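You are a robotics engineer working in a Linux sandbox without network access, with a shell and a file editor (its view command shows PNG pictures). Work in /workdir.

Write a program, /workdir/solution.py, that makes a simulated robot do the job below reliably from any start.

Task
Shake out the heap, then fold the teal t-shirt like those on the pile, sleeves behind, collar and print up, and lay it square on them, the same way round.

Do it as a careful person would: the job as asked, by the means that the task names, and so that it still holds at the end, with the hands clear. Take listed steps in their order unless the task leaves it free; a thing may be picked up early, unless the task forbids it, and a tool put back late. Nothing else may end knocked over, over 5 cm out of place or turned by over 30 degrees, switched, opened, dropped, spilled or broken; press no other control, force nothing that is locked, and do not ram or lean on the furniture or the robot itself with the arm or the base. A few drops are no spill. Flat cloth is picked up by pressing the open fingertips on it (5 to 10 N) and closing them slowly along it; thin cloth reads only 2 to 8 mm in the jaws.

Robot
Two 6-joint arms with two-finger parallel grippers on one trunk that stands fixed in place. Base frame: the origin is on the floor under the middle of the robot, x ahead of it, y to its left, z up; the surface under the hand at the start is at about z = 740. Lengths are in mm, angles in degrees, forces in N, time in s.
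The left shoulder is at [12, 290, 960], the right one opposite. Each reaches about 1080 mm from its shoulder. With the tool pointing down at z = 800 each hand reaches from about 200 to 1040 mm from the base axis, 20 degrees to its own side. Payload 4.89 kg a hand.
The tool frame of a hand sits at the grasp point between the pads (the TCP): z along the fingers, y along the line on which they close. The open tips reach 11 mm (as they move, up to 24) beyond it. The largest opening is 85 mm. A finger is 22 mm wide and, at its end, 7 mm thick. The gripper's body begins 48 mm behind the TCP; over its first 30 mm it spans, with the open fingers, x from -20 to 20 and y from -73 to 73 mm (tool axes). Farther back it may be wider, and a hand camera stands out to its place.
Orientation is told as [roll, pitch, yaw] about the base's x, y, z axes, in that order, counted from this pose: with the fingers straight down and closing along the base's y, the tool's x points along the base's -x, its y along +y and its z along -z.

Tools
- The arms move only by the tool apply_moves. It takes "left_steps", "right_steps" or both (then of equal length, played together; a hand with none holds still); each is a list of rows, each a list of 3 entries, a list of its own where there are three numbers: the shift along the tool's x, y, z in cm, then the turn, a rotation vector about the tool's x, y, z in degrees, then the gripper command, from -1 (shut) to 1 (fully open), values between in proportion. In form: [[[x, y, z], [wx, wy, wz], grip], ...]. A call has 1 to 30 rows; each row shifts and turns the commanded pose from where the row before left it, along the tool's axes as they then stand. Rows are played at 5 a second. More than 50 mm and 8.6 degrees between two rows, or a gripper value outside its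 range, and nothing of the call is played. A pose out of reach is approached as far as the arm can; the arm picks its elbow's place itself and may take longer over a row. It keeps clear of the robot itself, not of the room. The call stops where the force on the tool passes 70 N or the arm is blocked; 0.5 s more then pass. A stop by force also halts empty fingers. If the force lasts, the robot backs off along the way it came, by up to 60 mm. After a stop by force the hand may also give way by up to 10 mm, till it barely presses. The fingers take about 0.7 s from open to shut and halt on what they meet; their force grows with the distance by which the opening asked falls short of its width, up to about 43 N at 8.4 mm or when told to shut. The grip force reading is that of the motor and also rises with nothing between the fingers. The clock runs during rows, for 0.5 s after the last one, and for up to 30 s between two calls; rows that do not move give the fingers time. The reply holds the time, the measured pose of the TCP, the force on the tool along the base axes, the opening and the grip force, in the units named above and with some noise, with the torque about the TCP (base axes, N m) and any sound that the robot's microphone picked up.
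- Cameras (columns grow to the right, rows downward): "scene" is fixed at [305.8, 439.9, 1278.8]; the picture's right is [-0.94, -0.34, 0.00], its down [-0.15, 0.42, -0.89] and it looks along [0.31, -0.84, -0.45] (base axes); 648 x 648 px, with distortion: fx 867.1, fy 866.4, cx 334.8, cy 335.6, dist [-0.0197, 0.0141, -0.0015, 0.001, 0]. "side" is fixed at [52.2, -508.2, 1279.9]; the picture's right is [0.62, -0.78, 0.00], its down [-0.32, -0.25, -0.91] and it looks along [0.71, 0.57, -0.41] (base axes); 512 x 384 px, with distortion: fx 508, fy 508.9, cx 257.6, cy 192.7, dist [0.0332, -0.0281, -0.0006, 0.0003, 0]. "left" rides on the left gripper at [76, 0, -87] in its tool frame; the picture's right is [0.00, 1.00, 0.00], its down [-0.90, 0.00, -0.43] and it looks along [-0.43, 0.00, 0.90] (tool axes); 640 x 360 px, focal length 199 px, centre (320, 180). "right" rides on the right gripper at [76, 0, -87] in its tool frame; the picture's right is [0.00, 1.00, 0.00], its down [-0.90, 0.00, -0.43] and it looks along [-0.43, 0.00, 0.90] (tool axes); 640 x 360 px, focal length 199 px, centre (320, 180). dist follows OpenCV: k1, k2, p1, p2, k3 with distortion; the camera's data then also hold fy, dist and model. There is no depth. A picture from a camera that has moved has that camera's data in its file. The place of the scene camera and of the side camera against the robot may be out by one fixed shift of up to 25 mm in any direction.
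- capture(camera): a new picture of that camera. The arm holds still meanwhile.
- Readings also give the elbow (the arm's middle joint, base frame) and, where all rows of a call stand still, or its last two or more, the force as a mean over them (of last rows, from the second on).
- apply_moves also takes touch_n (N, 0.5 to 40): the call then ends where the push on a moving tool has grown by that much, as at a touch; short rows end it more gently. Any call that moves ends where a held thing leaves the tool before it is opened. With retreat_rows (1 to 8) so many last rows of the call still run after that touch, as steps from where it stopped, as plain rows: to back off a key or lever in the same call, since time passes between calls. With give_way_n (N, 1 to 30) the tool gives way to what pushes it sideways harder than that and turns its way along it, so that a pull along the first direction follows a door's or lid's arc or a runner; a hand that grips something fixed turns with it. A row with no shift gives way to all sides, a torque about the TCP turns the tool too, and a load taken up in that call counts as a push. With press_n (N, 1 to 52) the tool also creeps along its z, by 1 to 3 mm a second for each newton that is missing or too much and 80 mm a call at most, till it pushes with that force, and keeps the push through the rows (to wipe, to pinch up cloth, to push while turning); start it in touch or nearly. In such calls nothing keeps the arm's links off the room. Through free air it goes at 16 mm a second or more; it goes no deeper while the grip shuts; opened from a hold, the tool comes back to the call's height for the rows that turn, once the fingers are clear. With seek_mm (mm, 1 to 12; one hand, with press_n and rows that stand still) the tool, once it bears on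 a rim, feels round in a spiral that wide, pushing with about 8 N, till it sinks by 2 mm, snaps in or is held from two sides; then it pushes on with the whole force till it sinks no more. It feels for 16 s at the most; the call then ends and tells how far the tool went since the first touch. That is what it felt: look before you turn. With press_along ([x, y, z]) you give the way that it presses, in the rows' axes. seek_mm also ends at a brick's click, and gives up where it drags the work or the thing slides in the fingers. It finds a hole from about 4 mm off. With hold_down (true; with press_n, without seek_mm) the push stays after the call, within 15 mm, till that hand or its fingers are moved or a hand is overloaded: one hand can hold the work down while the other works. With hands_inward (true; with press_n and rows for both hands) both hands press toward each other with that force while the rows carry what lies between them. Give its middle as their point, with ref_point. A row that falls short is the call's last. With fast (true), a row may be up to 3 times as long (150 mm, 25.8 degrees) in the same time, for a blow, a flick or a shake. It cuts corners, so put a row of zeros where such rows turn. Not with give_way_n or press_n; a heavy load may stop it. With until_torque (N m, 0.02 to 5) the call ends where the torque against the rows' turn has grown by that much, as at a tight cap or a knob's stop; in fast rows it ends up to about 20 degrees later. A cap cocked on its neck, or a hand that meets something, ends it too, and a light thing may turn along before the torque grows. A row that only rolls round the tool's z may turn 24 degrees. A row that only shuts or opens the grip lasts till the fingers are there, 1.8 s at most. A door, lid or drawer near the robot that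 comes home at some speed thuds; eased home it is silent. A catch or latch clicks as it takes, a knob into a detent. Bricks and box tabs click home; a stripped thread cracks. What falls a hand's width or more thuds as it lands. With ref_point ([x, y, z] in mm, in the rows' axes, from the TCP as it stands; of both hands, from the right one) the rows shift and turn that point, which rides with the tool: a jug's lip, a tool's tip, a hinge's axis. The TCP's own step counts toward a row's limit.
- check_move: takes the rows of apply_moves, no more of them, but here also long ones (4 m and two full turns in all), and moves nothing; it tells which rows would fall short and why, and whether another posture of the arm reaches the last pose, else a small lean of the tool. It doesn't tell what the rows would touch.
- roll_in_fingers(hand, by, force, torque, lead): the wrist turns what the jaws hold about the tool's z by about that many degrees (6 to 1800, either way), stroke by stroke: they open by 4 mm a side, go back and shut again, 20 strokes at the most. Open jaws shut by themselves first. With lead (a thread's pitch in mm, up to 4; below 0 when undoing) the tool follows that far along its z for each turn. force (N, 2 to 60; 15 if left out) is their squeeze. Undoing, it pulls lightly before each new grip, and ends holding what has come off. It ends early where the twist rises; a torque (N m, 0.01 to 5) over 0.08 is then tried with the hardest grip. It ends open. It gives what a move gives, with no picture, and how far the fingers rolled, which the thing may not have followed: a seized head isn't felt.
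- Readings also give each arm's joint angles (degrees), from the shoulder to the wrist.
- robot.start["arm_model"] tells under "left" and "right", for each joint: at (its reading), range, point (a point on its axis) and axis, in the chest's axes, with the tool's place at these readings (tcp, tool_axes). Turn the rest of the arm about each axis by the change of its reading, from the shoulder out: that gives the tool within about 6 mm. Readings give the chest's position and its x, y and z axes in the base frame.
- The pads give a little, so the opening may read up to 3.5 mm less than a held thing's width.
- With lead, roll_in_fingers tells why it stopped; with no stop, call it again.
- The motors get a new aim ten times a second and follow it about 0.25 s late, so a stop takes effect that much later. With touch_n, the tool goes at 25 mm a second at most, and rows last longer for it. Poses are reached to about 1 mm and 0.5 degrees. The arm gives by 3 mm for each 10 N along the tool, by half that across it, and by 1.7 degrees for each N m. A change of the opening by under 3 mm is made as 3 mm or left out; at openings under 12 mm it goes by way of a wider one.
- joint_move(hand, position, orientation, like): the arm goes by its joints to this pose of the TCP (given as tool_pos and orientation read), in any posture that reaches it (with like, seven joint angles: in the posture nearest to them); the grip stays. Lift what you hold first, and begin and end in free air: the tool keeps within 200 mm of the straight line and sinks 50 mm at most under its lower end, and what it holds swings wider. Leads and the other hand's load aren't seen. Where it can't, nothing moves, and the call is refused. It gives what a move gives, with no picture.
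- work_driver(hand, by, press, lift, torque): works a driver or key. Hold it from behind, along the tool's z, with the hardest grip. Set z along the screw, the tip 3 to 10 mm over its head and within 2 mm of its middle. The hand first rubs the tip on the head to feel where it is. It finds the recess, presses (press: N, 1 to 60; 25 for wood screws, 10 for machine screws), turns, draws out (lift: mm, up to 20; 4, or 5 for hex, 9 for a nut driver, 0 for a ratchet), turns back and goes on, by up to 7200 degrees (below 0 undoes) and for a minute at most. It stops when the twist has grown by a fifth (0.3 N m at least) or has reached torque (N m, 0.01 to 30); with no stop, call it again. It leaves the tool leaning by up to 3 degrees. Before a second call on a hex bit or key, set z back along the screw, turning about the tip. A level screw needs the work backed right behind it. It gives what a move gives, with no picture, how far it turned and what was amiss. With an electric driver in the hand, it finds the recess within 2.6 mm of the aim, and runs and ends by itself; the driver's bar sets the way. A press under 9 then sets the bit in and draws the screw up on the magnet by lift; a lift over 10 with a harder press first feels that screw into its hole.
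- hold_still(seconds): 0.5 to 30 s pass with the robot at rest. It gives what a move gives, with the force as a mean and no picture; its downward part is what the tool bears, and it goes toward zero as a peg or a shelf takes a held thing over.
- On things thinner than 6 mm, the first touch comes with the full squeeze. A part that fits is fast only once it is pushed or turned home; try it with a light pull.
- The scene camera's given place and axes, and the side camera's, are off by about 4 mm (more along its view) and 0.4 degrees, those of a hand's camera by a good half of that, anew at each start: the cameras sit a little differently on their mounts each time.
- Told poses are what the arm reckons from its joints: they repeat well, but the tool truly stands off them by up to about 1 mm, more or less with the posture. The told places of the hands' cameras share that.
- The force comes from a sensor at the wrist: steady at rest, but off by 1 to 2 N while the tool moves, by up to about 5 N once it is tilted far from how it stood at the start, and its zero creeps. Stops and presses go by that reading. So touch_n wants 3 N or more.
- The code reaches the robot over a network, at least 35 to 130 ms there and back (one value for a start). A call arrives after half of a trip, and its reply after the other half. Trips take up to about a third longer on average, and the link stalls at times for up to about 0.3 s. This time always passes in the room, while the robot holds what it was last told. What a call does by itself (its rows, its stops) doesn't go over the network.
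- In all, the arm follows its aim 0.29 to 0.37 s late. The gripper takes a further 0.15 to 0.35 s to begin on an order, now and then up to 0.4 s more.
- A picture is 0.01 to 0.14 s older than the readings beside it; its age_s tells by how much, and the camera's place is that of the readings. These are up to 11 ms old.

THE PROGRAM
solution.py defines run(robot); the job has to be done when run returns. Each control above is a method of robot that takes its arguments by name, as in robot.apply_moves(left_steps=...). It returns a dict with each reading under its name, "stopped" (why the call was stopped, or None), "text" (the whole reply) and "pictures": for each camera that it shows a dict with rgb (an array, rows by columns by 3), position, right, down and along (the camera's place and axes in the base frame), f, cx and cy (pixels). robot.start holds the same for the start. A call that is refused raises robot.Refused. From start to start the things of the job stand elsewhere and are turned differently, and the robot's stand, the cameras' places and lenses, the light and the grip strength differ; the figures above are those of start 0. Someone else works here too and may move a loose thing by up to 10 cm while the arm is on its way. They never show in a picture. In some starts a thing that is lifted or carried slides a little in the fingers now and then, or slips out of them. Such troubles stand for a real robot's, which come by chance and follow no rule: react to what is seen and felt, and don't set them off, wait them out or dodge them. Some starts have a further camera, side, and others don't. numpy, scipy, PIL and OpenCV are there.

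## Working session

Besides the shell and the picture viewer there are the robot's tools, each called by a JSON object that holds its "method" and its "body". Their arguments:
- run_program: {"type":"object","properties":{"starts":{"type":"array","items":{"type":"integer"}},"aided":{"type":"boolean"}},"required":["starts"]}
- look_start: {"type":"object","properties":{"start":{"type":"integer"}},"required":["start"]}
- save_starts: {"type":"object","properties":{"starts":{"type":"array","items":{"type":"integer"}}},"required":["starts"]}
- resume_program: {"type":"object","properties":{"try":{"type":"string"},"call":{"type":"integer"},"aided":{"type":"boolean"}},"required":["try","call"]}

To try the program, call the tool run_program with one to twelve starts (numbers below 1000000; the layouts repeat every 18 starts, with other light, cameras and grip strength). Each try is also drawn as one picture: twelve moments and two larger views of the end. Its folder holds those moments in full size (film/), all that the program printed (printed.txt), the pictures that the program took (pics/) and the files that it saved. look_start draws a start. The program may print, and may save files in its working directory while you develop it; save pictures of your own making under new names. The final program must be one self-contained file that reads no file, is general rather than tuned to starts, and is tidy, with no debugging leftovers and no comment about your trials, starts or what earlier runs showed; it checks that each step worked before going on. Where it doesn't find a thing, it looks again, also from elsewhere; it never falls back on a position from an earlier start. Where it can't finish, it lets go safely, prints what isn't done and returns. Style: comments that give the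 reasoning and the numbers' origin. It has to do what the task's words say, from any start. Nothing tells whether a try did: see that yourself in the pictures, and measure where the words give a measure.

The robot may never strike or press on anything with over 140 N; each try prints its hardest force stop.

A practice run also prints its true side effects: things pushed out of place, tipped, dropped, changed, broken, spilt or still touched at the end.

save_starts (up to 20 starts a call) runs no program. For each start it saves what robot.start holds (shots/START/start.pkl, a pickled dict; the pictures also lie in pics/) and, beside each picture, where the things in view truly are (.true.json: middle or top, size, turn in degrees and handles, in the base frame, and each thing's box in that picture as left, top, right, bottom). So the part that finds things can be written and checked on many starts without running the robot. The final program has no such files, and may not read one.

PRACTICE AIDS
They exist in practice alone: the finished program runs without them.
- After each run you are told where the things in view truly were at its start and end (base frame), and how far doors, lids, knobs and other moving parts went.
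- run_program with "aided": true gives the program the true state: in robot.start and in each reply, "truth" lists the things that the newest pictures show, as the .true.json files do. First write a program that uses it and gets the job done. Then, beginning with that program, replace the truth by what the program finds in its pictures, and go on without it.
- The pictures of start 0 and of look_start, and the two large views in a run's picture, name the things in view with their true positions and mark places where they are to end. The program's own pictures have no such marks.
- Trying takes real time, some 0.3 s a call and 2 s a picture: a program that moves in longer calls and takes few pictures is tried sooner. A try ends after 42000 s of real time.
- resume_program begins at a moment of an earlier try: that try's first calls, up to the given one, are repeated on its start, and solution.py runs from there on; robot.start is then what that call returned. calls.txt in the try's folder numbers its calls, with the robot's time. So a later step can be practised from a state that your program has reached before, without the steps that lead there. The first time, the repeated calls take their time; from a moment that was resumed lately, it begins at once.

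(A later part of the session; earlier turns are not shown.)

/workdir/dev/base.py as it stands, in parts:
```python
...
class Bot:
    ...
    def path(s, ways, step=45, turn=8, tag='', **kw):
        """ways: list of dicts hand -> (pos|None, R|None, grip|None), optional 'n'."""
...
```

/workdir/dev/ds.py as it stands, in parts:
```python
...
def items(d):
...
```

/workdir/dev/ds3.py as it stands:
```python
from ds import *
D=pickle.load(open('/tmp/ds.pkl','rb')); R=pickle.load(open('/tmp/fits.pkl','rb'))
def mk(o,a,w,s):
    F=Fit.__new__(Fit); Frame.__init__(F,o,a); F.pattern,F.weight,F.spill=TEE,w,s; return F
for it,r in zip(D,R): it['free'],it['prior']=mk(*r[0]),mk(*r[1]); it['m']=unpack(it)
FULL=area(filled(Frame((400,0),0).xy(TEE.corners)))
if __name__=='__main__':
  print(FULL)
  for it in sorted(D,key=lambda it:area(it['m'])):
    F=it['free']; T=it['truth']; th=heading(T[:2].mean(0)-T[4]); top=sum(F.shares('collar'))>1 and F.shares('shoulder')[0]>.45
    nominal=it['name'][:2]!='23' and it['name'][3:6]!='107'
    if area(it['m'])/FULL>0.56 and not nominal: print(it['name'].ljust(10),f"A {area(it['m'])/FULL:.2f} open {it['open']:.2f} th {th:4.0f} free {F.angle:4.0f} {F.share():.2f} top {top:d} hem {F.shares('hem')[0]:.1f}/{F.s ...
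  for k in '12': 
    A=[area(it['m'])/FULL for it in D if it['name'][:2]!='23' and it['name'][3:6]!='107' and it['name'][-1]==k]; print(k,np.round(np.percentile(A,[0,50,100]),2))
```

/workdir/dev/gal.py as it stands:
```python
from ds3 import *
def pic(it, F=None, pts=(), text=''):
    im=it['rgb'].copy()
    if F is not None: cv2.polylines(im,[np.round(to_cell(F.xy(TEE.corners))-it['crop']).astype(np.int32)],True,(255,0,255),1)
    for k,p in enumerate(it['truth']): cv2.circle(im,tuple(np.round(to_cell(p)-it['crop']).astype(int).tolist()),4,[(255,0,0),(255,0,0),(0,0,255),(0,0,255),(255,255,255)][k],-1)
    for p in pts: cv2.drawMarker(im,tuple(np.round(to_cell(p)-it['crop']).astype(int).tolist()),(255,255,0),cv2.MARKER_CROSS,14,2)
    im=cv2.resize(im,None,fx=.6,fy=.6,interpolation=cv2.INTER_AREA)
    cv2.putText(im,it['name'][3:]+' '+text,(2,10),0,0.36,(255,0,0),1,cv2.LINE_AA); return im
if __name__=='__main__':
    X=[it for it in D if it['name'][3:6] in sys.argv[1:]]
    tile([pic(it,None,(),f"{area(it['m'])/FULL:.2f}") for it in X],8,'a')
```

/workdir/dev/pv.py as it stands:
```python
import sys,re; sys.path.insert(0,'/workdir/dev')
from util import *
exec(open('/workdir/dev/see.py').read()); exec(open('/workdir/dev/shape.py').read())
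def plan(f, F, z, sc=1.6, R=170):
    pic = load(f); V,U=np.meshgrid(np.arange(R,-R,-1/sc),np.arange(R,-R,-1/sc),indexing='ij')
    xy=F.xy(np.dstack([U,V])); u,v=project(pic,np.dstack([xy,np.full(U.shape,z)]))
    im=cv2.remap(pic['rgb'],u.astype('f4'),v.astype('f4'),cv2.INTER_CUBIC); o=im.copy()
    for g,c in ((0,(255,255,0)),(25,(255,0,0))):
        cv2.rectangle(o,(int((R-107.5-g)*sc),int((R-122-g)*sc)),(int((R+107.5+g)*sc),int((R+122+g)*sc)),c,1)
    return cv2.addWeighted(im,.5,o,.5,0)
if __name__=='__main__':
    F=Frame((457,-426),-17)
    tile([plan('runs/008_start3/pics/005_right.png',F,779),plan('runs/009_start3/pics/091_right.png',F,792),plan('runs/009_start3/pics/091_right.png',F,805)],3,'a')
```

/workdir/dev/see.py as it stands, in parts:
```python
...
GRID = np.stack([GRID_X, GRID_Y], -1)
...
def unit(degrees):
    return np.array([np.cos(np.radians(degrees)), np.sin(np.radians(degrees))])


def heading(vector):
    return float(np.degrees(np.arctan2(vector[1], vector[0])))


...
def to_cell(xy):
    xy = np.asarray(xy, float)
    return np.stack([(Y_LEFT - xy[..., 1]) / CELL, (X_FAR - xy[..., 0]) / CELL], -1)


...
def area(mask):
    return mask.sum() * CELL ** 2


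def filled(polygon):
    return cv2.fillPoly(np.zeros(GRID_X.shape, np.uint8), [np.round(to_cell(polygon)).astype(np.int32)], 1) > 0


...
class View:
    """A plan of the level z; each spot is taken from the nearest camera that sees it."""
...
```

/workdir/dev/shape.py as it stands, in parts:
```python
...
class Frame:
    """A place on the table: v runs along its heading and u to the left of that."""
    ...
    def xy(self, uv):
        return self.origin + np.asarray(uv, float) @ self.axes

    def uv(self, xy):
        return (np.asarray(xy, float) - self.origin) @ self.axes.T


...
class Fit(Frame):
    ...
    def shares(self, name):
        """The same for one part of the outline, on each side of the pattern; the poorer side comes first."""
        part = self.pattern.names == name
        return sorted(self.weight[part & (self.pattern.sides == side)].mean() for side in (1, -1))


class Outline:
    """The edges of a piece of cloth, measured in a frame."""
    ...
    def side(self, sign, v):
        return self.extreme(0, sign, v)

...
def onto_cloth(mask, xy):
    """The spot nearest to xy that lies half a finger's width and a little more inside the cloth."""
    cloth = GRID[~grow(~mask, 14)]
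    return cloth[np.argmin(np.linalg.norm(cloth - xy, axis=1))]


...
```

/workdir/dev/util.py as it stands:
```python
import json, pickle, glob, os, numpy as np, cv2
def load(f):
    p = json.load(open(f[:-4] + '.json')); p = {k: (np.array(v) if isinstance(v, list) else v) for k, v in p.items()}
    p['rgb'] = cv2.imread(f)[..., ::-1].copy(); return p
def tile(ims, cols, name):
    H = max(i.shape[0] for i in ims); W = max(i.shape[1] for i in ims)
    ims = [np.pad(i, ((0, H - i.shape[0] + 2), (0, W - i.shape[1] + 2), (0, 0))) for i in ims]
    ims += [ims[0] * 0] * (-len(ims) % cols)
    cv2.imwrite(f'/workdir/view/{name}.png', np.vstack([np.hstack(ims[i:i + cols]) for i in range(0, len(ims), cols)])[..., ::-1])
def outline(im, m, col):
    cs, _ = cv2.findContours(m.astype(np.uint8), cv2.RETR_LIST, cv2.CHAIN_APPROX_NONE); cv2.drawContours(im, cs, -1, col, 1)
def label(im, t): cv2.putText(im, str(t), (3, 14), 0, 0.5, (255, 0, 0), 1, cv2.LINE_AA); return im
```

View /workdir/view/a.png

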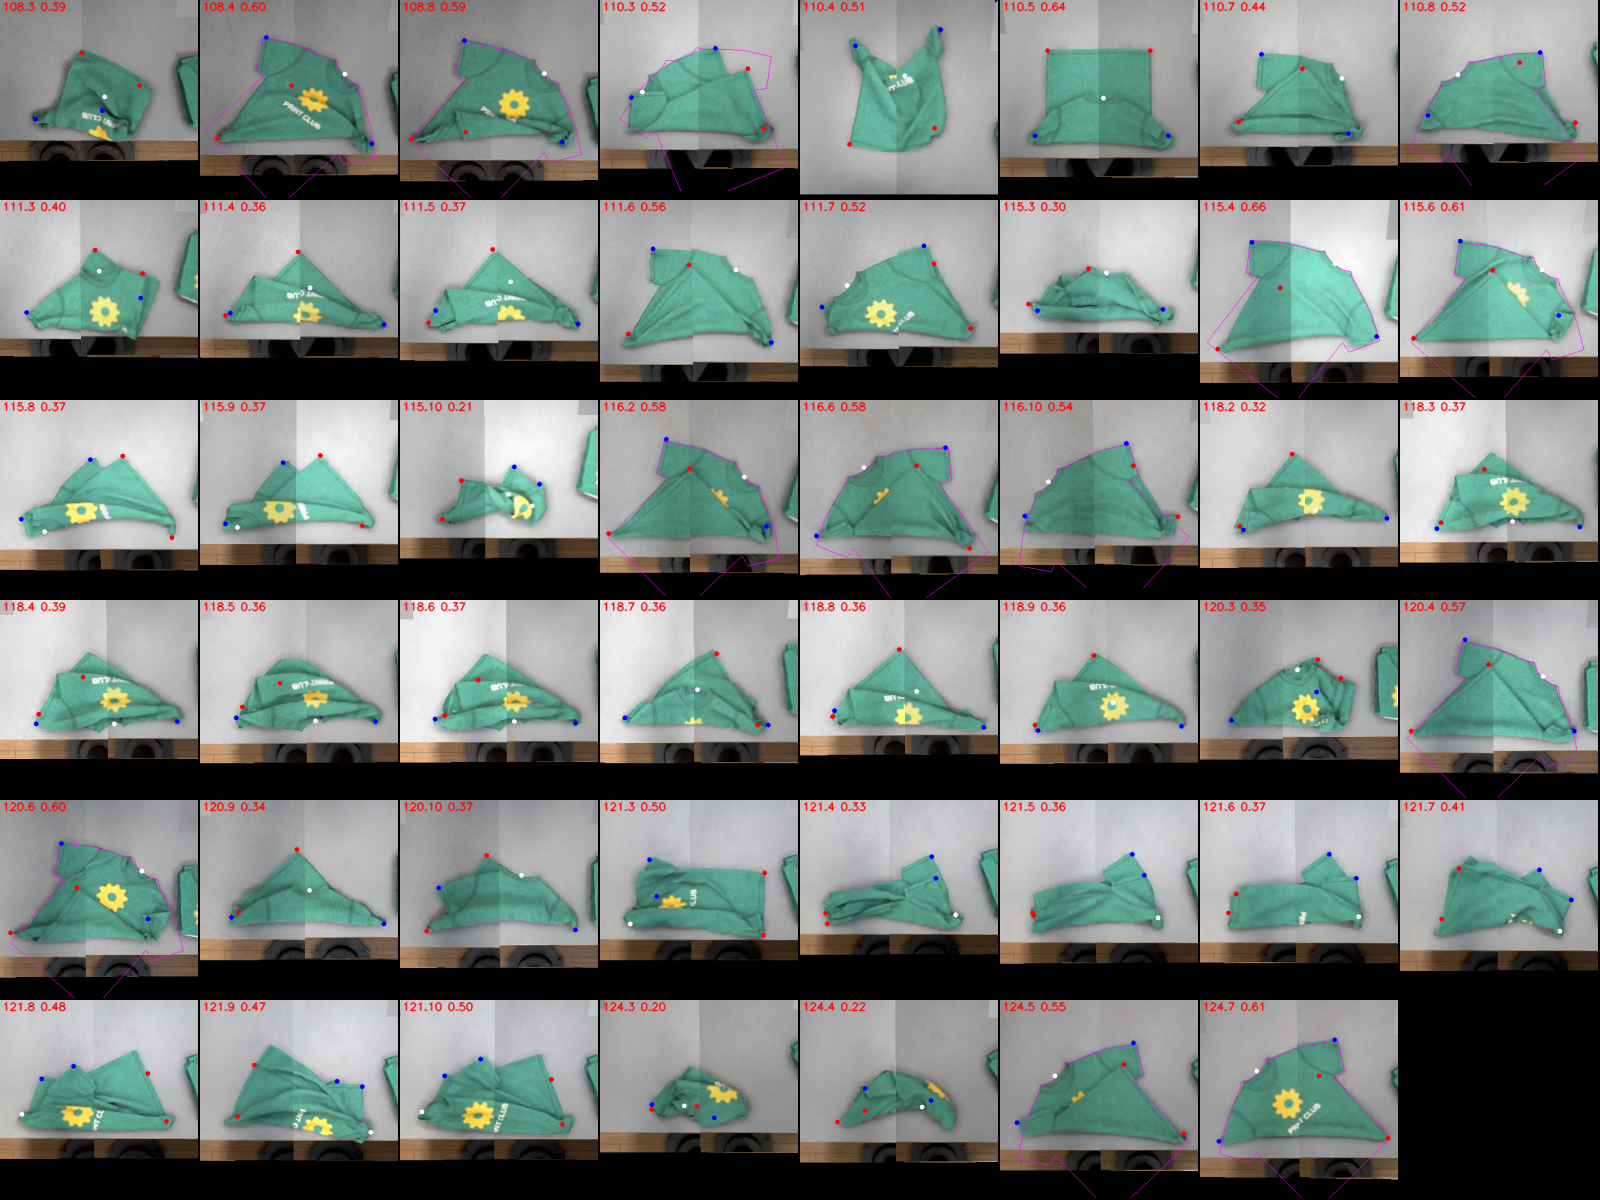

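```bash
cd /workdir/dev; cat > gal3.py <<'E'
from gal import *
def th(it): T=it['truth']; return heading(T[:2].mean(0)-T[4])
def top(F): return sum(F.shares('collar'))>1 and F.shares('shoulder')[0]>.45
X=[it for it in D if area(it['m'])/FULL>0.74 and abs(th(it))<60]
nom=[it for it in X if it['name'].endswith('.2')]; rest=[it for it in X if not it['name'].endswith('.2')]
for it in nom+rest:
    F=it['free']; o=Outline(it['m'],F); u=o.uv[:,0]
    print(it['name'], f"A {area(it['m'])/FULL:.2f} top {top(F):d} ang {F.angle:.0f} umax {u.max():.0f} {u.min():.0f} at135 {o.side(1,135):.0f} {o.side(-1,135):.0f} hem {F.shares('hem')[0]:.2f} side {F.shares('side')[0]:.2f} {F.shares('side')[1]:.2f} collar {sum(F.shares('collar')):.2f} sh {F.shares('shoulder')[0]:.2f} spill {F.spill:.2f} len {np.ptp(o.uv[:,1]):.0f}")
tile([pic(it,it['free'],(),f"{area(it['m'])/FULL:.2f}") for it in nom[::3]+rest],8,'a')
E
python3 gal3.py
```

```text
16_55.2 A 0.92 top 1 ang -1 umax 206 -221 at135 206 -208 hem 0.81 side 0.75 0.82 collar 1.87 sh 0.99 spill 0.00 len 488
16_58.2 A 0.96 top 1 ang -1 umax 226 -228 at135 224 -220 hem 0.77 side 0.97 0.99 collar 1.77 sh 0.89 spill 0.00 len 494
16_59.2 A 0.97 top 1 ang 0 umax 273 -229 at135 265 -221 hem 0.82 side 0.79 0.98 collar 1.89 sh 0.86 spill 0.00 len 488
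16_60.2 A 0.92 top 1 ang -1 umax 215 -224 at135 208 -214 hem 0.78 side 0.52 0.92 collar 1.79 sh 0.95 spill 0.00 len 491
16_62.2 A 0.94 top 1 ang 0 umax 218 -218 at135 206 -212 hem 0.86 side 0.90 0.91 collar 1.95 sh 0.97 spill 0.00 len 486
16_63.2 A 0.93 top 1 ang -3 umax 205 -224 at135 200 -212 hem 0.92 side 0.85 0.92 collar 1.96 sh 0.94 spill 0.00 len 486
16_66.2 A 0.93 top 1 ang -2 umax 217 -230 at135 210 -217 hem 0.89 side 0.74 0.88 collar 1.93 sh 0.93 spill 0.00 len 488
16_67.2 A 0.96 top 1 ang -1 umax 265 -227 at135 261 -223 hem 0.74 side 0.72 0.83 collar 1.56 sh 0.71 spill 0.00 len 496
16_68.2 A 0.92 top 1 ang -2 umax 226 -214 at135 213 -206 hem 0.87 side 0.62 0.87 collar 1.88 sh 0.98 spill 0.00 len 485
16_69.2 A 0.93 top 1 ang 0 umax 218 -224 at135 205 -209 hem 0.85 side 0.79 0.94 collar 1.91 sh 0.81 spill 0.00 len 493
16_70.2 A 0.94 top 1 ang -1 umax 215 -223 at135 212 -214 hem 0.77 side 0.81 0.90 collar 1.91 sh 0.95 spill 0.00 len 488
16_71.2 A 0.95 top 1 ang -1 umax 231 -229 at135 218 -224 hem 0.79 side 0.76 0.81 collar 1.81 sh 0.89 spill 0.00 len 495
21_72.2 A 0.95 top 1 ang -1 umax 246 -227 at135 244 -214 hem 0.85 side 0.83 0.93 collar 1.91 sh 0.87 spill 0.00 len 489
21_73.2 A 0.93 top 1 ang -3 umax 220 -223 at135 205 -214 hem 0.89 side 0.96 0.97 collar 1.83 sh 0.94 spill 0.00 len 488
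21_74.2 A 0.92 top 1 ang -1 umax 213 -222 at135 204 -210 hem 0.83 side 0.47 0.93 collar 1.56 sh 0.87 spill 0.00 len 492
21_75.2 A 0.93 top 1 ang -2 umax 218 -219 at135 208 -208 hem 0.85 side 0.76 0.89 collar 1.97 sh 0.92 spill 0.00 len 487
21_76.2 A 0.94 top 1 ang -3 umax 234 -227 at135 220 -218 hem 0.82 side 0.59 0.90 collar 1.81 sh 0.92 spill 0.00 len 489
21_77.2 A 0.95 top 1 ang -0 umax 247 -228 at135 239 -217 hem 0.84 side 0.87 0.96 collar 1.83 sh 0.85 spill 0.00 len 485
21_79.2 A 0.95 top 1 ang -0 umax 223 -221 at135 209 -209 hem 0.85 side 0.93 0.97 collar 1.72 sh 0.63 spill 0.00 len 493
21_80.2 A 0.92 top 1 ang -2 umax 214 -222 at135 204 -212 hem 0.90 side 0.76 0.79 collar 1.96 sh 0.97 spill 0.00 len 485
21_82.2 A 0.92 top 1 ang -1 umax 214 -218 at135 205 -207 hem 0.85 side 0.57 0.87 collar 1.82 sh 0.88 spill 0.00 len 491
21_83.2 A 0.94 top 1 ang -0 umax 221 -222 at135 208 -221 hem 0.79 side 0.84 0.84 collar 1.90 sh 0.91 spill 0.00 len 493
21_85.2 A 0.94 top 1 ang -1 umax 234 -224 at135 227 -219 hem 0.84 side 0.26 0.96 collar 1.98 sh 0.98 spill 0.00 len 486
21_89.2 A 0.93 top 1 ang -1 umax 215 -223 at135 207 -215 hem 0.89 side 0.75 0.75 collar 1.42 sh 0.73 spill 0.00 len 491
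22_102.2 A 0.94 top 1 ang -4 umax 218 -232 at135 215 -224 hem 0.78 side 0.55 0.94 collar 1.92 sh 0.83 spill 0.00 len 487
22_103.2 A 0.94 top 1 ang -1 umax 235 -221 at135 221 -213 hem 0.81 side 0.63 0.90 collar 1.85 sh 0.75 spill 0.00 len 493
22_104.2 A 0.93 top 1 ang -1 umax 224 -218 at135 210 -206 hem 0.85 side 0.78 0.87 collar 1.94 sh 0.96 spill 0.00 len 486
22_105.2 A 0.94 top 1 ang -1 umax 224 -222 at135 209 -211 hem 0.93 side 0.98 1.00 collar 1.85 sh 0.94 spill 0.00 len 483
22_106.2 A 0.95 top 1 ang -1 umax 227 -227 at135 220 -218 hem 0.88 side 0.91 0.92 collar 1.94 sh 0.82 spill 0.00 len 488
22_91.2 A 0.93 top 1 ang -2 umax 206 -221 at135 206 -209 hem 0.79 side 0.63 0.94 collar 1.53 sh 0.75 spill 0.00 len 491
22_94.2 A 0.90 top 1 ang -0 umax 228 -208 at135 212 -202 hem 0.64 side 0.26 0.74 collar 1.47 sh 0.68 spill 0.00 len 484
22_95.2 A 0.95 top 1 ang -2 umax 223 -230 at135 207 -223 hem 0.77 side 0.89 0.93 collar 1.73 sh 0.77 spill 0.00 len 491
22_96.2 A 0.93 top 1 ang -2 umax 219 -225 at135 218 -216 hem 0.90 side 0.83 0.90 collar 1.97 sh 0.98 spill 0.00 len 487
22_98.2 A 0.93 top 1 ang -3 umax 218 -221 at135 207 -212 hem 0.84 side 0.68 0.89 collar 1.91 sh 0.97 spill 0.00 len 487
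22_99.2 A 0.92 top 1 ang -2 umax 204 -225 at135 200 -214 hem 0.84 side 0.81 0.89 collar 1.94 sh 0.93 spill 0.00 len 481
23_108.2 A 0.95 top 1 ang 0 umax 238 -220 at135 222 -210 hem 0.69 side 0.63 0.88 collar 1.95 sh 0.88 spill 0.00 len 492
23_110.2 A 0.93 top 1 ang 0 umax 220 -222 at135 206 -210 hem 0.82 side 0.71 0.78 collar 1.82 sh 0.83 spill 0.00 len 492
23_111.2 A 0.92 top 1 ang 0 umax 223 -217 at135 207 -209 hem 0.82 side 0.56 0.95 collar 1.65 sh 0.76 spill 0.00 len 490
23_115.2 A 0.93 top 1 ang -1 umax 217 -218 at135 202 -210 hem 0.76 side 0.78 0.82 collar 1.97 sh 0.97 spill 0.00 len 488
23_120.2 A 0.90 top 1 ang -3 umax 197 -231 at135 196 -219 hem 0.75 side 0.11 0.96 collar 1.76 sh 0.96 spill 0.00 len 486
23_121.2 A 0.92 top 1 ang -2 umax 219 -227 at135 211 -214 hem 0.79 side 0.43 0.84 collar 1.96 sh 0.95 spill 0.00 len 488
23_124.2 A 0.90 top 1 ang -1 umax 201 -221 at135 200 -206 hem 0.78 side 0.32 0.83 collar 1.96 sh 0.96 spill 0.00 len 486
23_108.6 A 0.83 top 1 ang -0 umax 178 -256 at135 158 -255 hem 0.00 side 0.03 0.80 collar 1.82 sh 0.67 spill 0.00 len 454
23_108.10 A 0.78 top 1 ang 1 umax 224 -183 at135 220 -160 hem 0.00 side 0.00 0.86 collar 1.77 sh 0.63 spill 0.00 len 448
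23_110.6 A 0.93 top 1 ang -0 umax 218 -208 at135 208 -206 hem 0.83 side 0.58 0.88 collar 1.70 sh 0.89 spill 0.00 len 491
23_112.5 A 0.83 top 1 ang 2 umax 222 -196 at135 208 -189 hem 0.00 side 0.69 0.83 collar 1.75 sh 0.88 spill 0.00 len 448
23_116.4 A 0.79 top 0 ang 1 umax 177 -220 at135 141 -195 hem 0.86 side 0.48 0.85 collar 0.00 sh 0.00 spill 0.00 len 449
23_116.5 A 0.78 top 0 ang -0 umax 180 -212 at135 152 -174 hem 0.81 side 0.25 0.91 collar 0.00 sh 0.00 spill 0.00 len 447
23_116.8 A 0.83 top 1 ang 2 umax 196 -262 at135 194 -257 hem 0.00 side 0.06 0.77 collar 1.29 sh 0.69 spill 0.00 len 452
23_119.6 A 0.84 top 1 ang -2 umax 198 -267 at135 188 -266 hem 0.00 side 0.38 0.73 collar 1.60 sh 0.58 spill 0.00 len 446
23_119.8 A 0.79 top 0 ang -0 umax 185 -201 at135 170 -190 hem 0.86 side 0.01 0.93 collar 0.00 sh 0.00 spill 0.00 len 440
23_119.11 A 0.79 top 1 ang 0 umax 166 -224 at135 157 -214 hem 0.00 side 0.02 0.85 collar 1.86 sh 0.79 spill 0.00 len 446
23_120.8 A 0.84 top 0 ang 1 umax 268 -197 at135 264 -190 hem 0.00 side 0.02 0.84 collar 1.76 sh 0.27 spill 0.00 len 445
23_124.9 A 0.80 top 1 ang -0 umax 210 -222 at135 187 -213 hem 0.00 side 0.01 0.85 collar 1.96 sh 0.65 spill 0.00 len 441
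```

View /workdir/view/a.png

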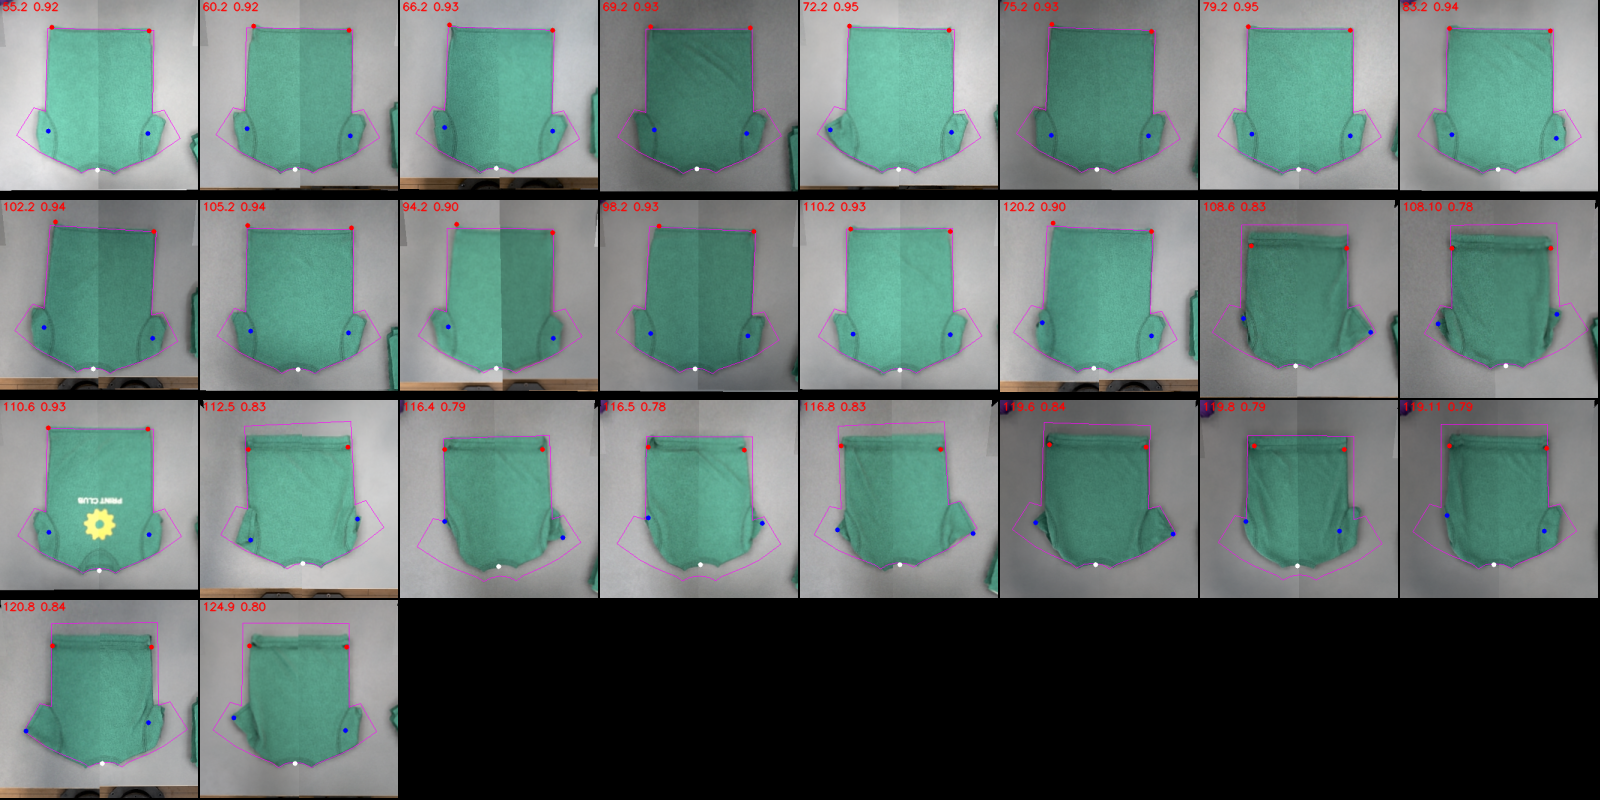

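```bash
cd /workdir/dev; cat > gal4.py <<'E'
from gal import *
def far_corners(mask, about=10):
    cloth = GRID[mask]
    left, right = (cloth[np.argmax(cloth @ unit(about + s * 45))] for s in (1, -1))
    return Frame((left + right) / 2, heading(left - right) - 90), np.linalg.norm(left - right)
def spots(m):
    e,w=far_corners(m); return [onto_cloth(m,e.xy((s*(w/2-19),-18))) for s in (1,-1)],e,w
def top(F): return sum(F.shares('collar'))>1 and F.shares('shoulder')[0]>.45
if __name__=='__main__':
  A=[];B=[]
  for it in D:
    if it['name'].endswith('.1') and area(it['m'])/FULL>0.6:
        T=it['truth'][:2]; T=T[np.argsort(-T[:,1])]; TF=Frame(T.mean(0),heading(T[0]-T[1])-90)
        old=[onto_cloth(it['m'],it['prior'].xy((s*158,463))) for s in (1,-1)]; new,e,w=spots(it['m'])
        A.append(np.r_[(TF.uv(old)-TF.uv(T)).ravel(),it['prior'].angle-TF.angle,0]); B.append(np.r_[(TF.uv(new)-TF.uv(T)).ravel(),e.angle-TF.angle,w])
  for X in (A,B): print(np.round(np.mean(X,0),1),np.round(np.std(X,0),1),np.round(np.min(X,0)),np.round(np.max(X,0)),sep='\n'); print()
  X=[it for it in D if it['name'][:2]=='23' and area(it['m'])/FULL<0.66 and not top(it['free'])]
  tile([pic(it,None,spots(it['m'])[0],f"w{spots(it['m'])[2]:.0f} a{spots(it['m'])[1].angle:.0f}") for it in X],8,'a')
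E
python3 gal4.py
```

```text
[-18.4 -21.1  11.3 -11.8   2.2   0. ]
[2.4 3.4 4.1 2.9 1.  0. ]
[-23. -30.   3. -18.   0.   0.]
[-13. -14.  23.  -6.   5.   0.]

[-23.5 -24.6  21.8 -15.4   1.8 336.3]
[2.4 3.1 3.8 2.4 0.8 4.7]
[-30. -32.  12. -21.   0. 322.]
[-19. -18.  30. -11.   4. 345.]
```

View /workdir/view/a.png

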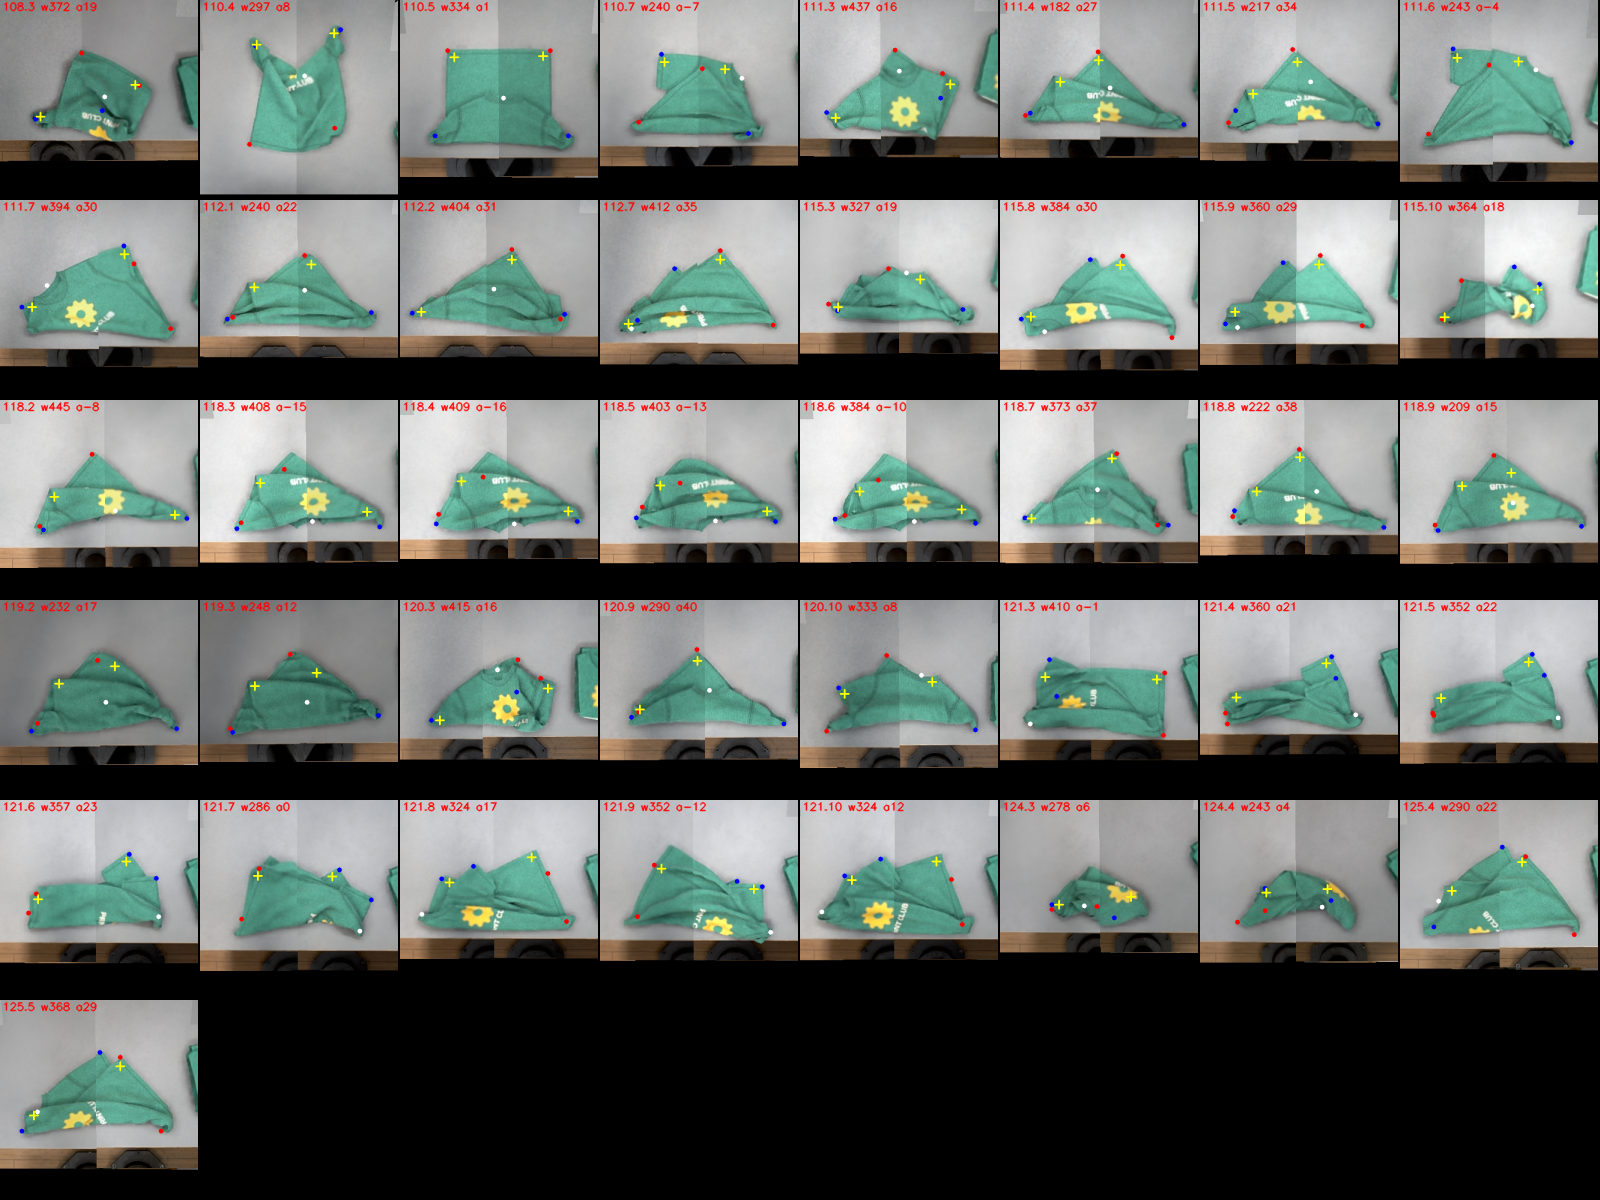

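```bash
cd /workdir/dev; python3 - <<'E'
import json,glob
NEAR={4: 490, 5: 400, 13: 383, 12: 390, 17: 440, 0: 340, 6: 340, 10: 300, 16: 390, 7: 330, 14: 290}
for n in range(18):
    T={}
    for x in sorted(glob.glob(f'/workdir/shots/{n}/pics/*.true.json')):
        for t in json.load(open(x))['things']: T[t['name']]=t
    print(n,NEAR.get(n,245),[(k[:14],[round(v) for v in t.get('centre',t.get('top',[0,0,0]))[:2]],[round(v) for v in t.get('size',[])[:2]]) for k,t in T.items() if k!='teal t-shirt'])
E
cat > gal5.py <<'E'
from gal import *
def far_hem(mask):
    cloth = GRID[mask]
    left, right = (cloth[np.argmax(cloth @ unit(s * 45))] for s in (1, -1))
    edge, half = Frame((left + right) / 2, heading(left - right) - 90), np.linalg.norm(left - right) / 2
    band = filled(edge.xy([(half, 0), (half, -120), (-half, -120), (-half, 0)]))
    return edge, half, mask[band].mean(), edge.uv(cloth)[:, 1].max()
for it in D:
    e,h,f,b=far_hem(it['m']); T=it['truth'][:2]; T=T[np.argsort(-T[:,1])]
    miss=np.linalg.norm(e.xy([(h,0),(-h,0)])-T,axis=1).max()
    ok=135<h<195 and f>.88 and b<30
    if ok!=(miss<60): print(it['name'],f"ok {ok} w {2*h:.0f} fill {f:.2f} beyond {b:.0f} ang {e.angle:.0f} miss {miss:.0f} A {area(it['m'])/FULL:.2f}")
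R=np.array([far_hem(it['m'])[1:] for it in D if it['name'][-2:]=='.1' and area(it['m'])/FULL>.6]); print(R.min(0),R.max(0))
E
python3 gal5.py
```

```text
0 340 [('folded teal t-', [517, -418], [215, 244])]
1 245 [('folded teal t-', [437, -227], [215, 244])]
2 245 [('folded teal t-', [484, -433], [215, 244])]
3 245 [('folded teal t-', [467, -426], [215, 244]), ('yellow filamen', [953, -625], [140, 135])]
4 490 [('folded teal t-', [675, -510], [215, 244])]
5 400 [('folded teal t-', [625, -280], [215, 244])]
6 340 [('folded teal t-', [508, -287], [215, 244])]
7 330 [('folded teal t-', [535, -285], [215, 244])]
8 245 [('folded teal t-', [448, -252], [215, 244])]
9 245 [('folded teal t-', [487, -324], [215, 244])]
10 300 [('folded teal t-', [510, -305], [215, 244])]
11 245 [('folded teal t-', [490, -440], [215, 244])]
12 390 [('folded teal t-', [572, -320], [215, 244])]
13 383 [('folded teal t-', [579, -276], [215, 244])]
14 290 [('folded teal t-', [496, -256], [215, 244])]
15 245 [('folded teal t-', [431, -382], [215, 244])]
16 390 [('folded teal t-', [571, -283], [215, 244])]
17 440 [('folded teal t-', [678, -279], [215, 244])]
23_108.3 ok False w 229 fill 1.00 beyond 12 ang -26 miss 20 A 0.39
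23_112.6 ok True w 366 fill 0.99 beyond 18 ang -0 miss 382 A 0.77
23_116.9 ok True w 322 fill 0.99 beyond 7 ang -1 miss 401 A 0.76
23_118.6 ok True w 350 fill 0.88 beyond 13 ang -31 miss 330 A 0.37
23_119.7 ok True w 312 fill 0.99 beyond 6 ang 1 miss 397 A 0.75
23_121.3 ok True w 374 fill 0.95 beyond 5 ang -8 miss 452 A 0.50
23_121.5 ok True w 347 fill 0.89 beyond 8 ang 22 miss 383 A 0.36
23_121.8 ok True w 316 fill 0.91 beyond 8 ang 16 miss 345 A 0.48
[159.02201106   0.98014815   1.20558515] [171.14321488   1.          10.48456163]
```

```bash
cd /workdir; cat > dev/tv.py <<'E'
import sys,re; sys.path.insert(0,'/workdir/dev')
from pv import *
ims=[]; seen=set()
for d in sorted(glob.glob('runs/02[123]_*')+glob.glob('runs/016_*')):
    n=int(d.split('start')[1])%18
    if n in seen: continue
    seen.add(n)
    log=open(d+'/log.txt').read(); near=max(365,float(re.findall(r'^near (\S+)',log,re.M)[0])); mid=float(re.findall(r'middle (\S+)',log)[0])
    pics=[f for f in sorted(glob.glob(d+'/pics/*.png')) if not os.path.basename(f).startswith('000')][:2]
    v=View([load(f) for f in pics]); im=v.rgb.clip(0,255).astype('u1')
    cv2.polylines(im,[np.round(to_cell([(near+50,mid+270),(near+540,mid+200),(near+540,mid-200),(near+50,mid-270)])).astype(np.int32)],True,(255,0,0),2)
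    ims.append((n,label(cv2.resize(im[:,50:-50],None,fx=.31,fy=.31,interpolation=cv2.INTER_AREA),n)))
tile([i for n,i in sorted(ims,key=lambda t:t[0])],6,'a')
E
python3 dev/tv.py
```

```text
(no output)
```

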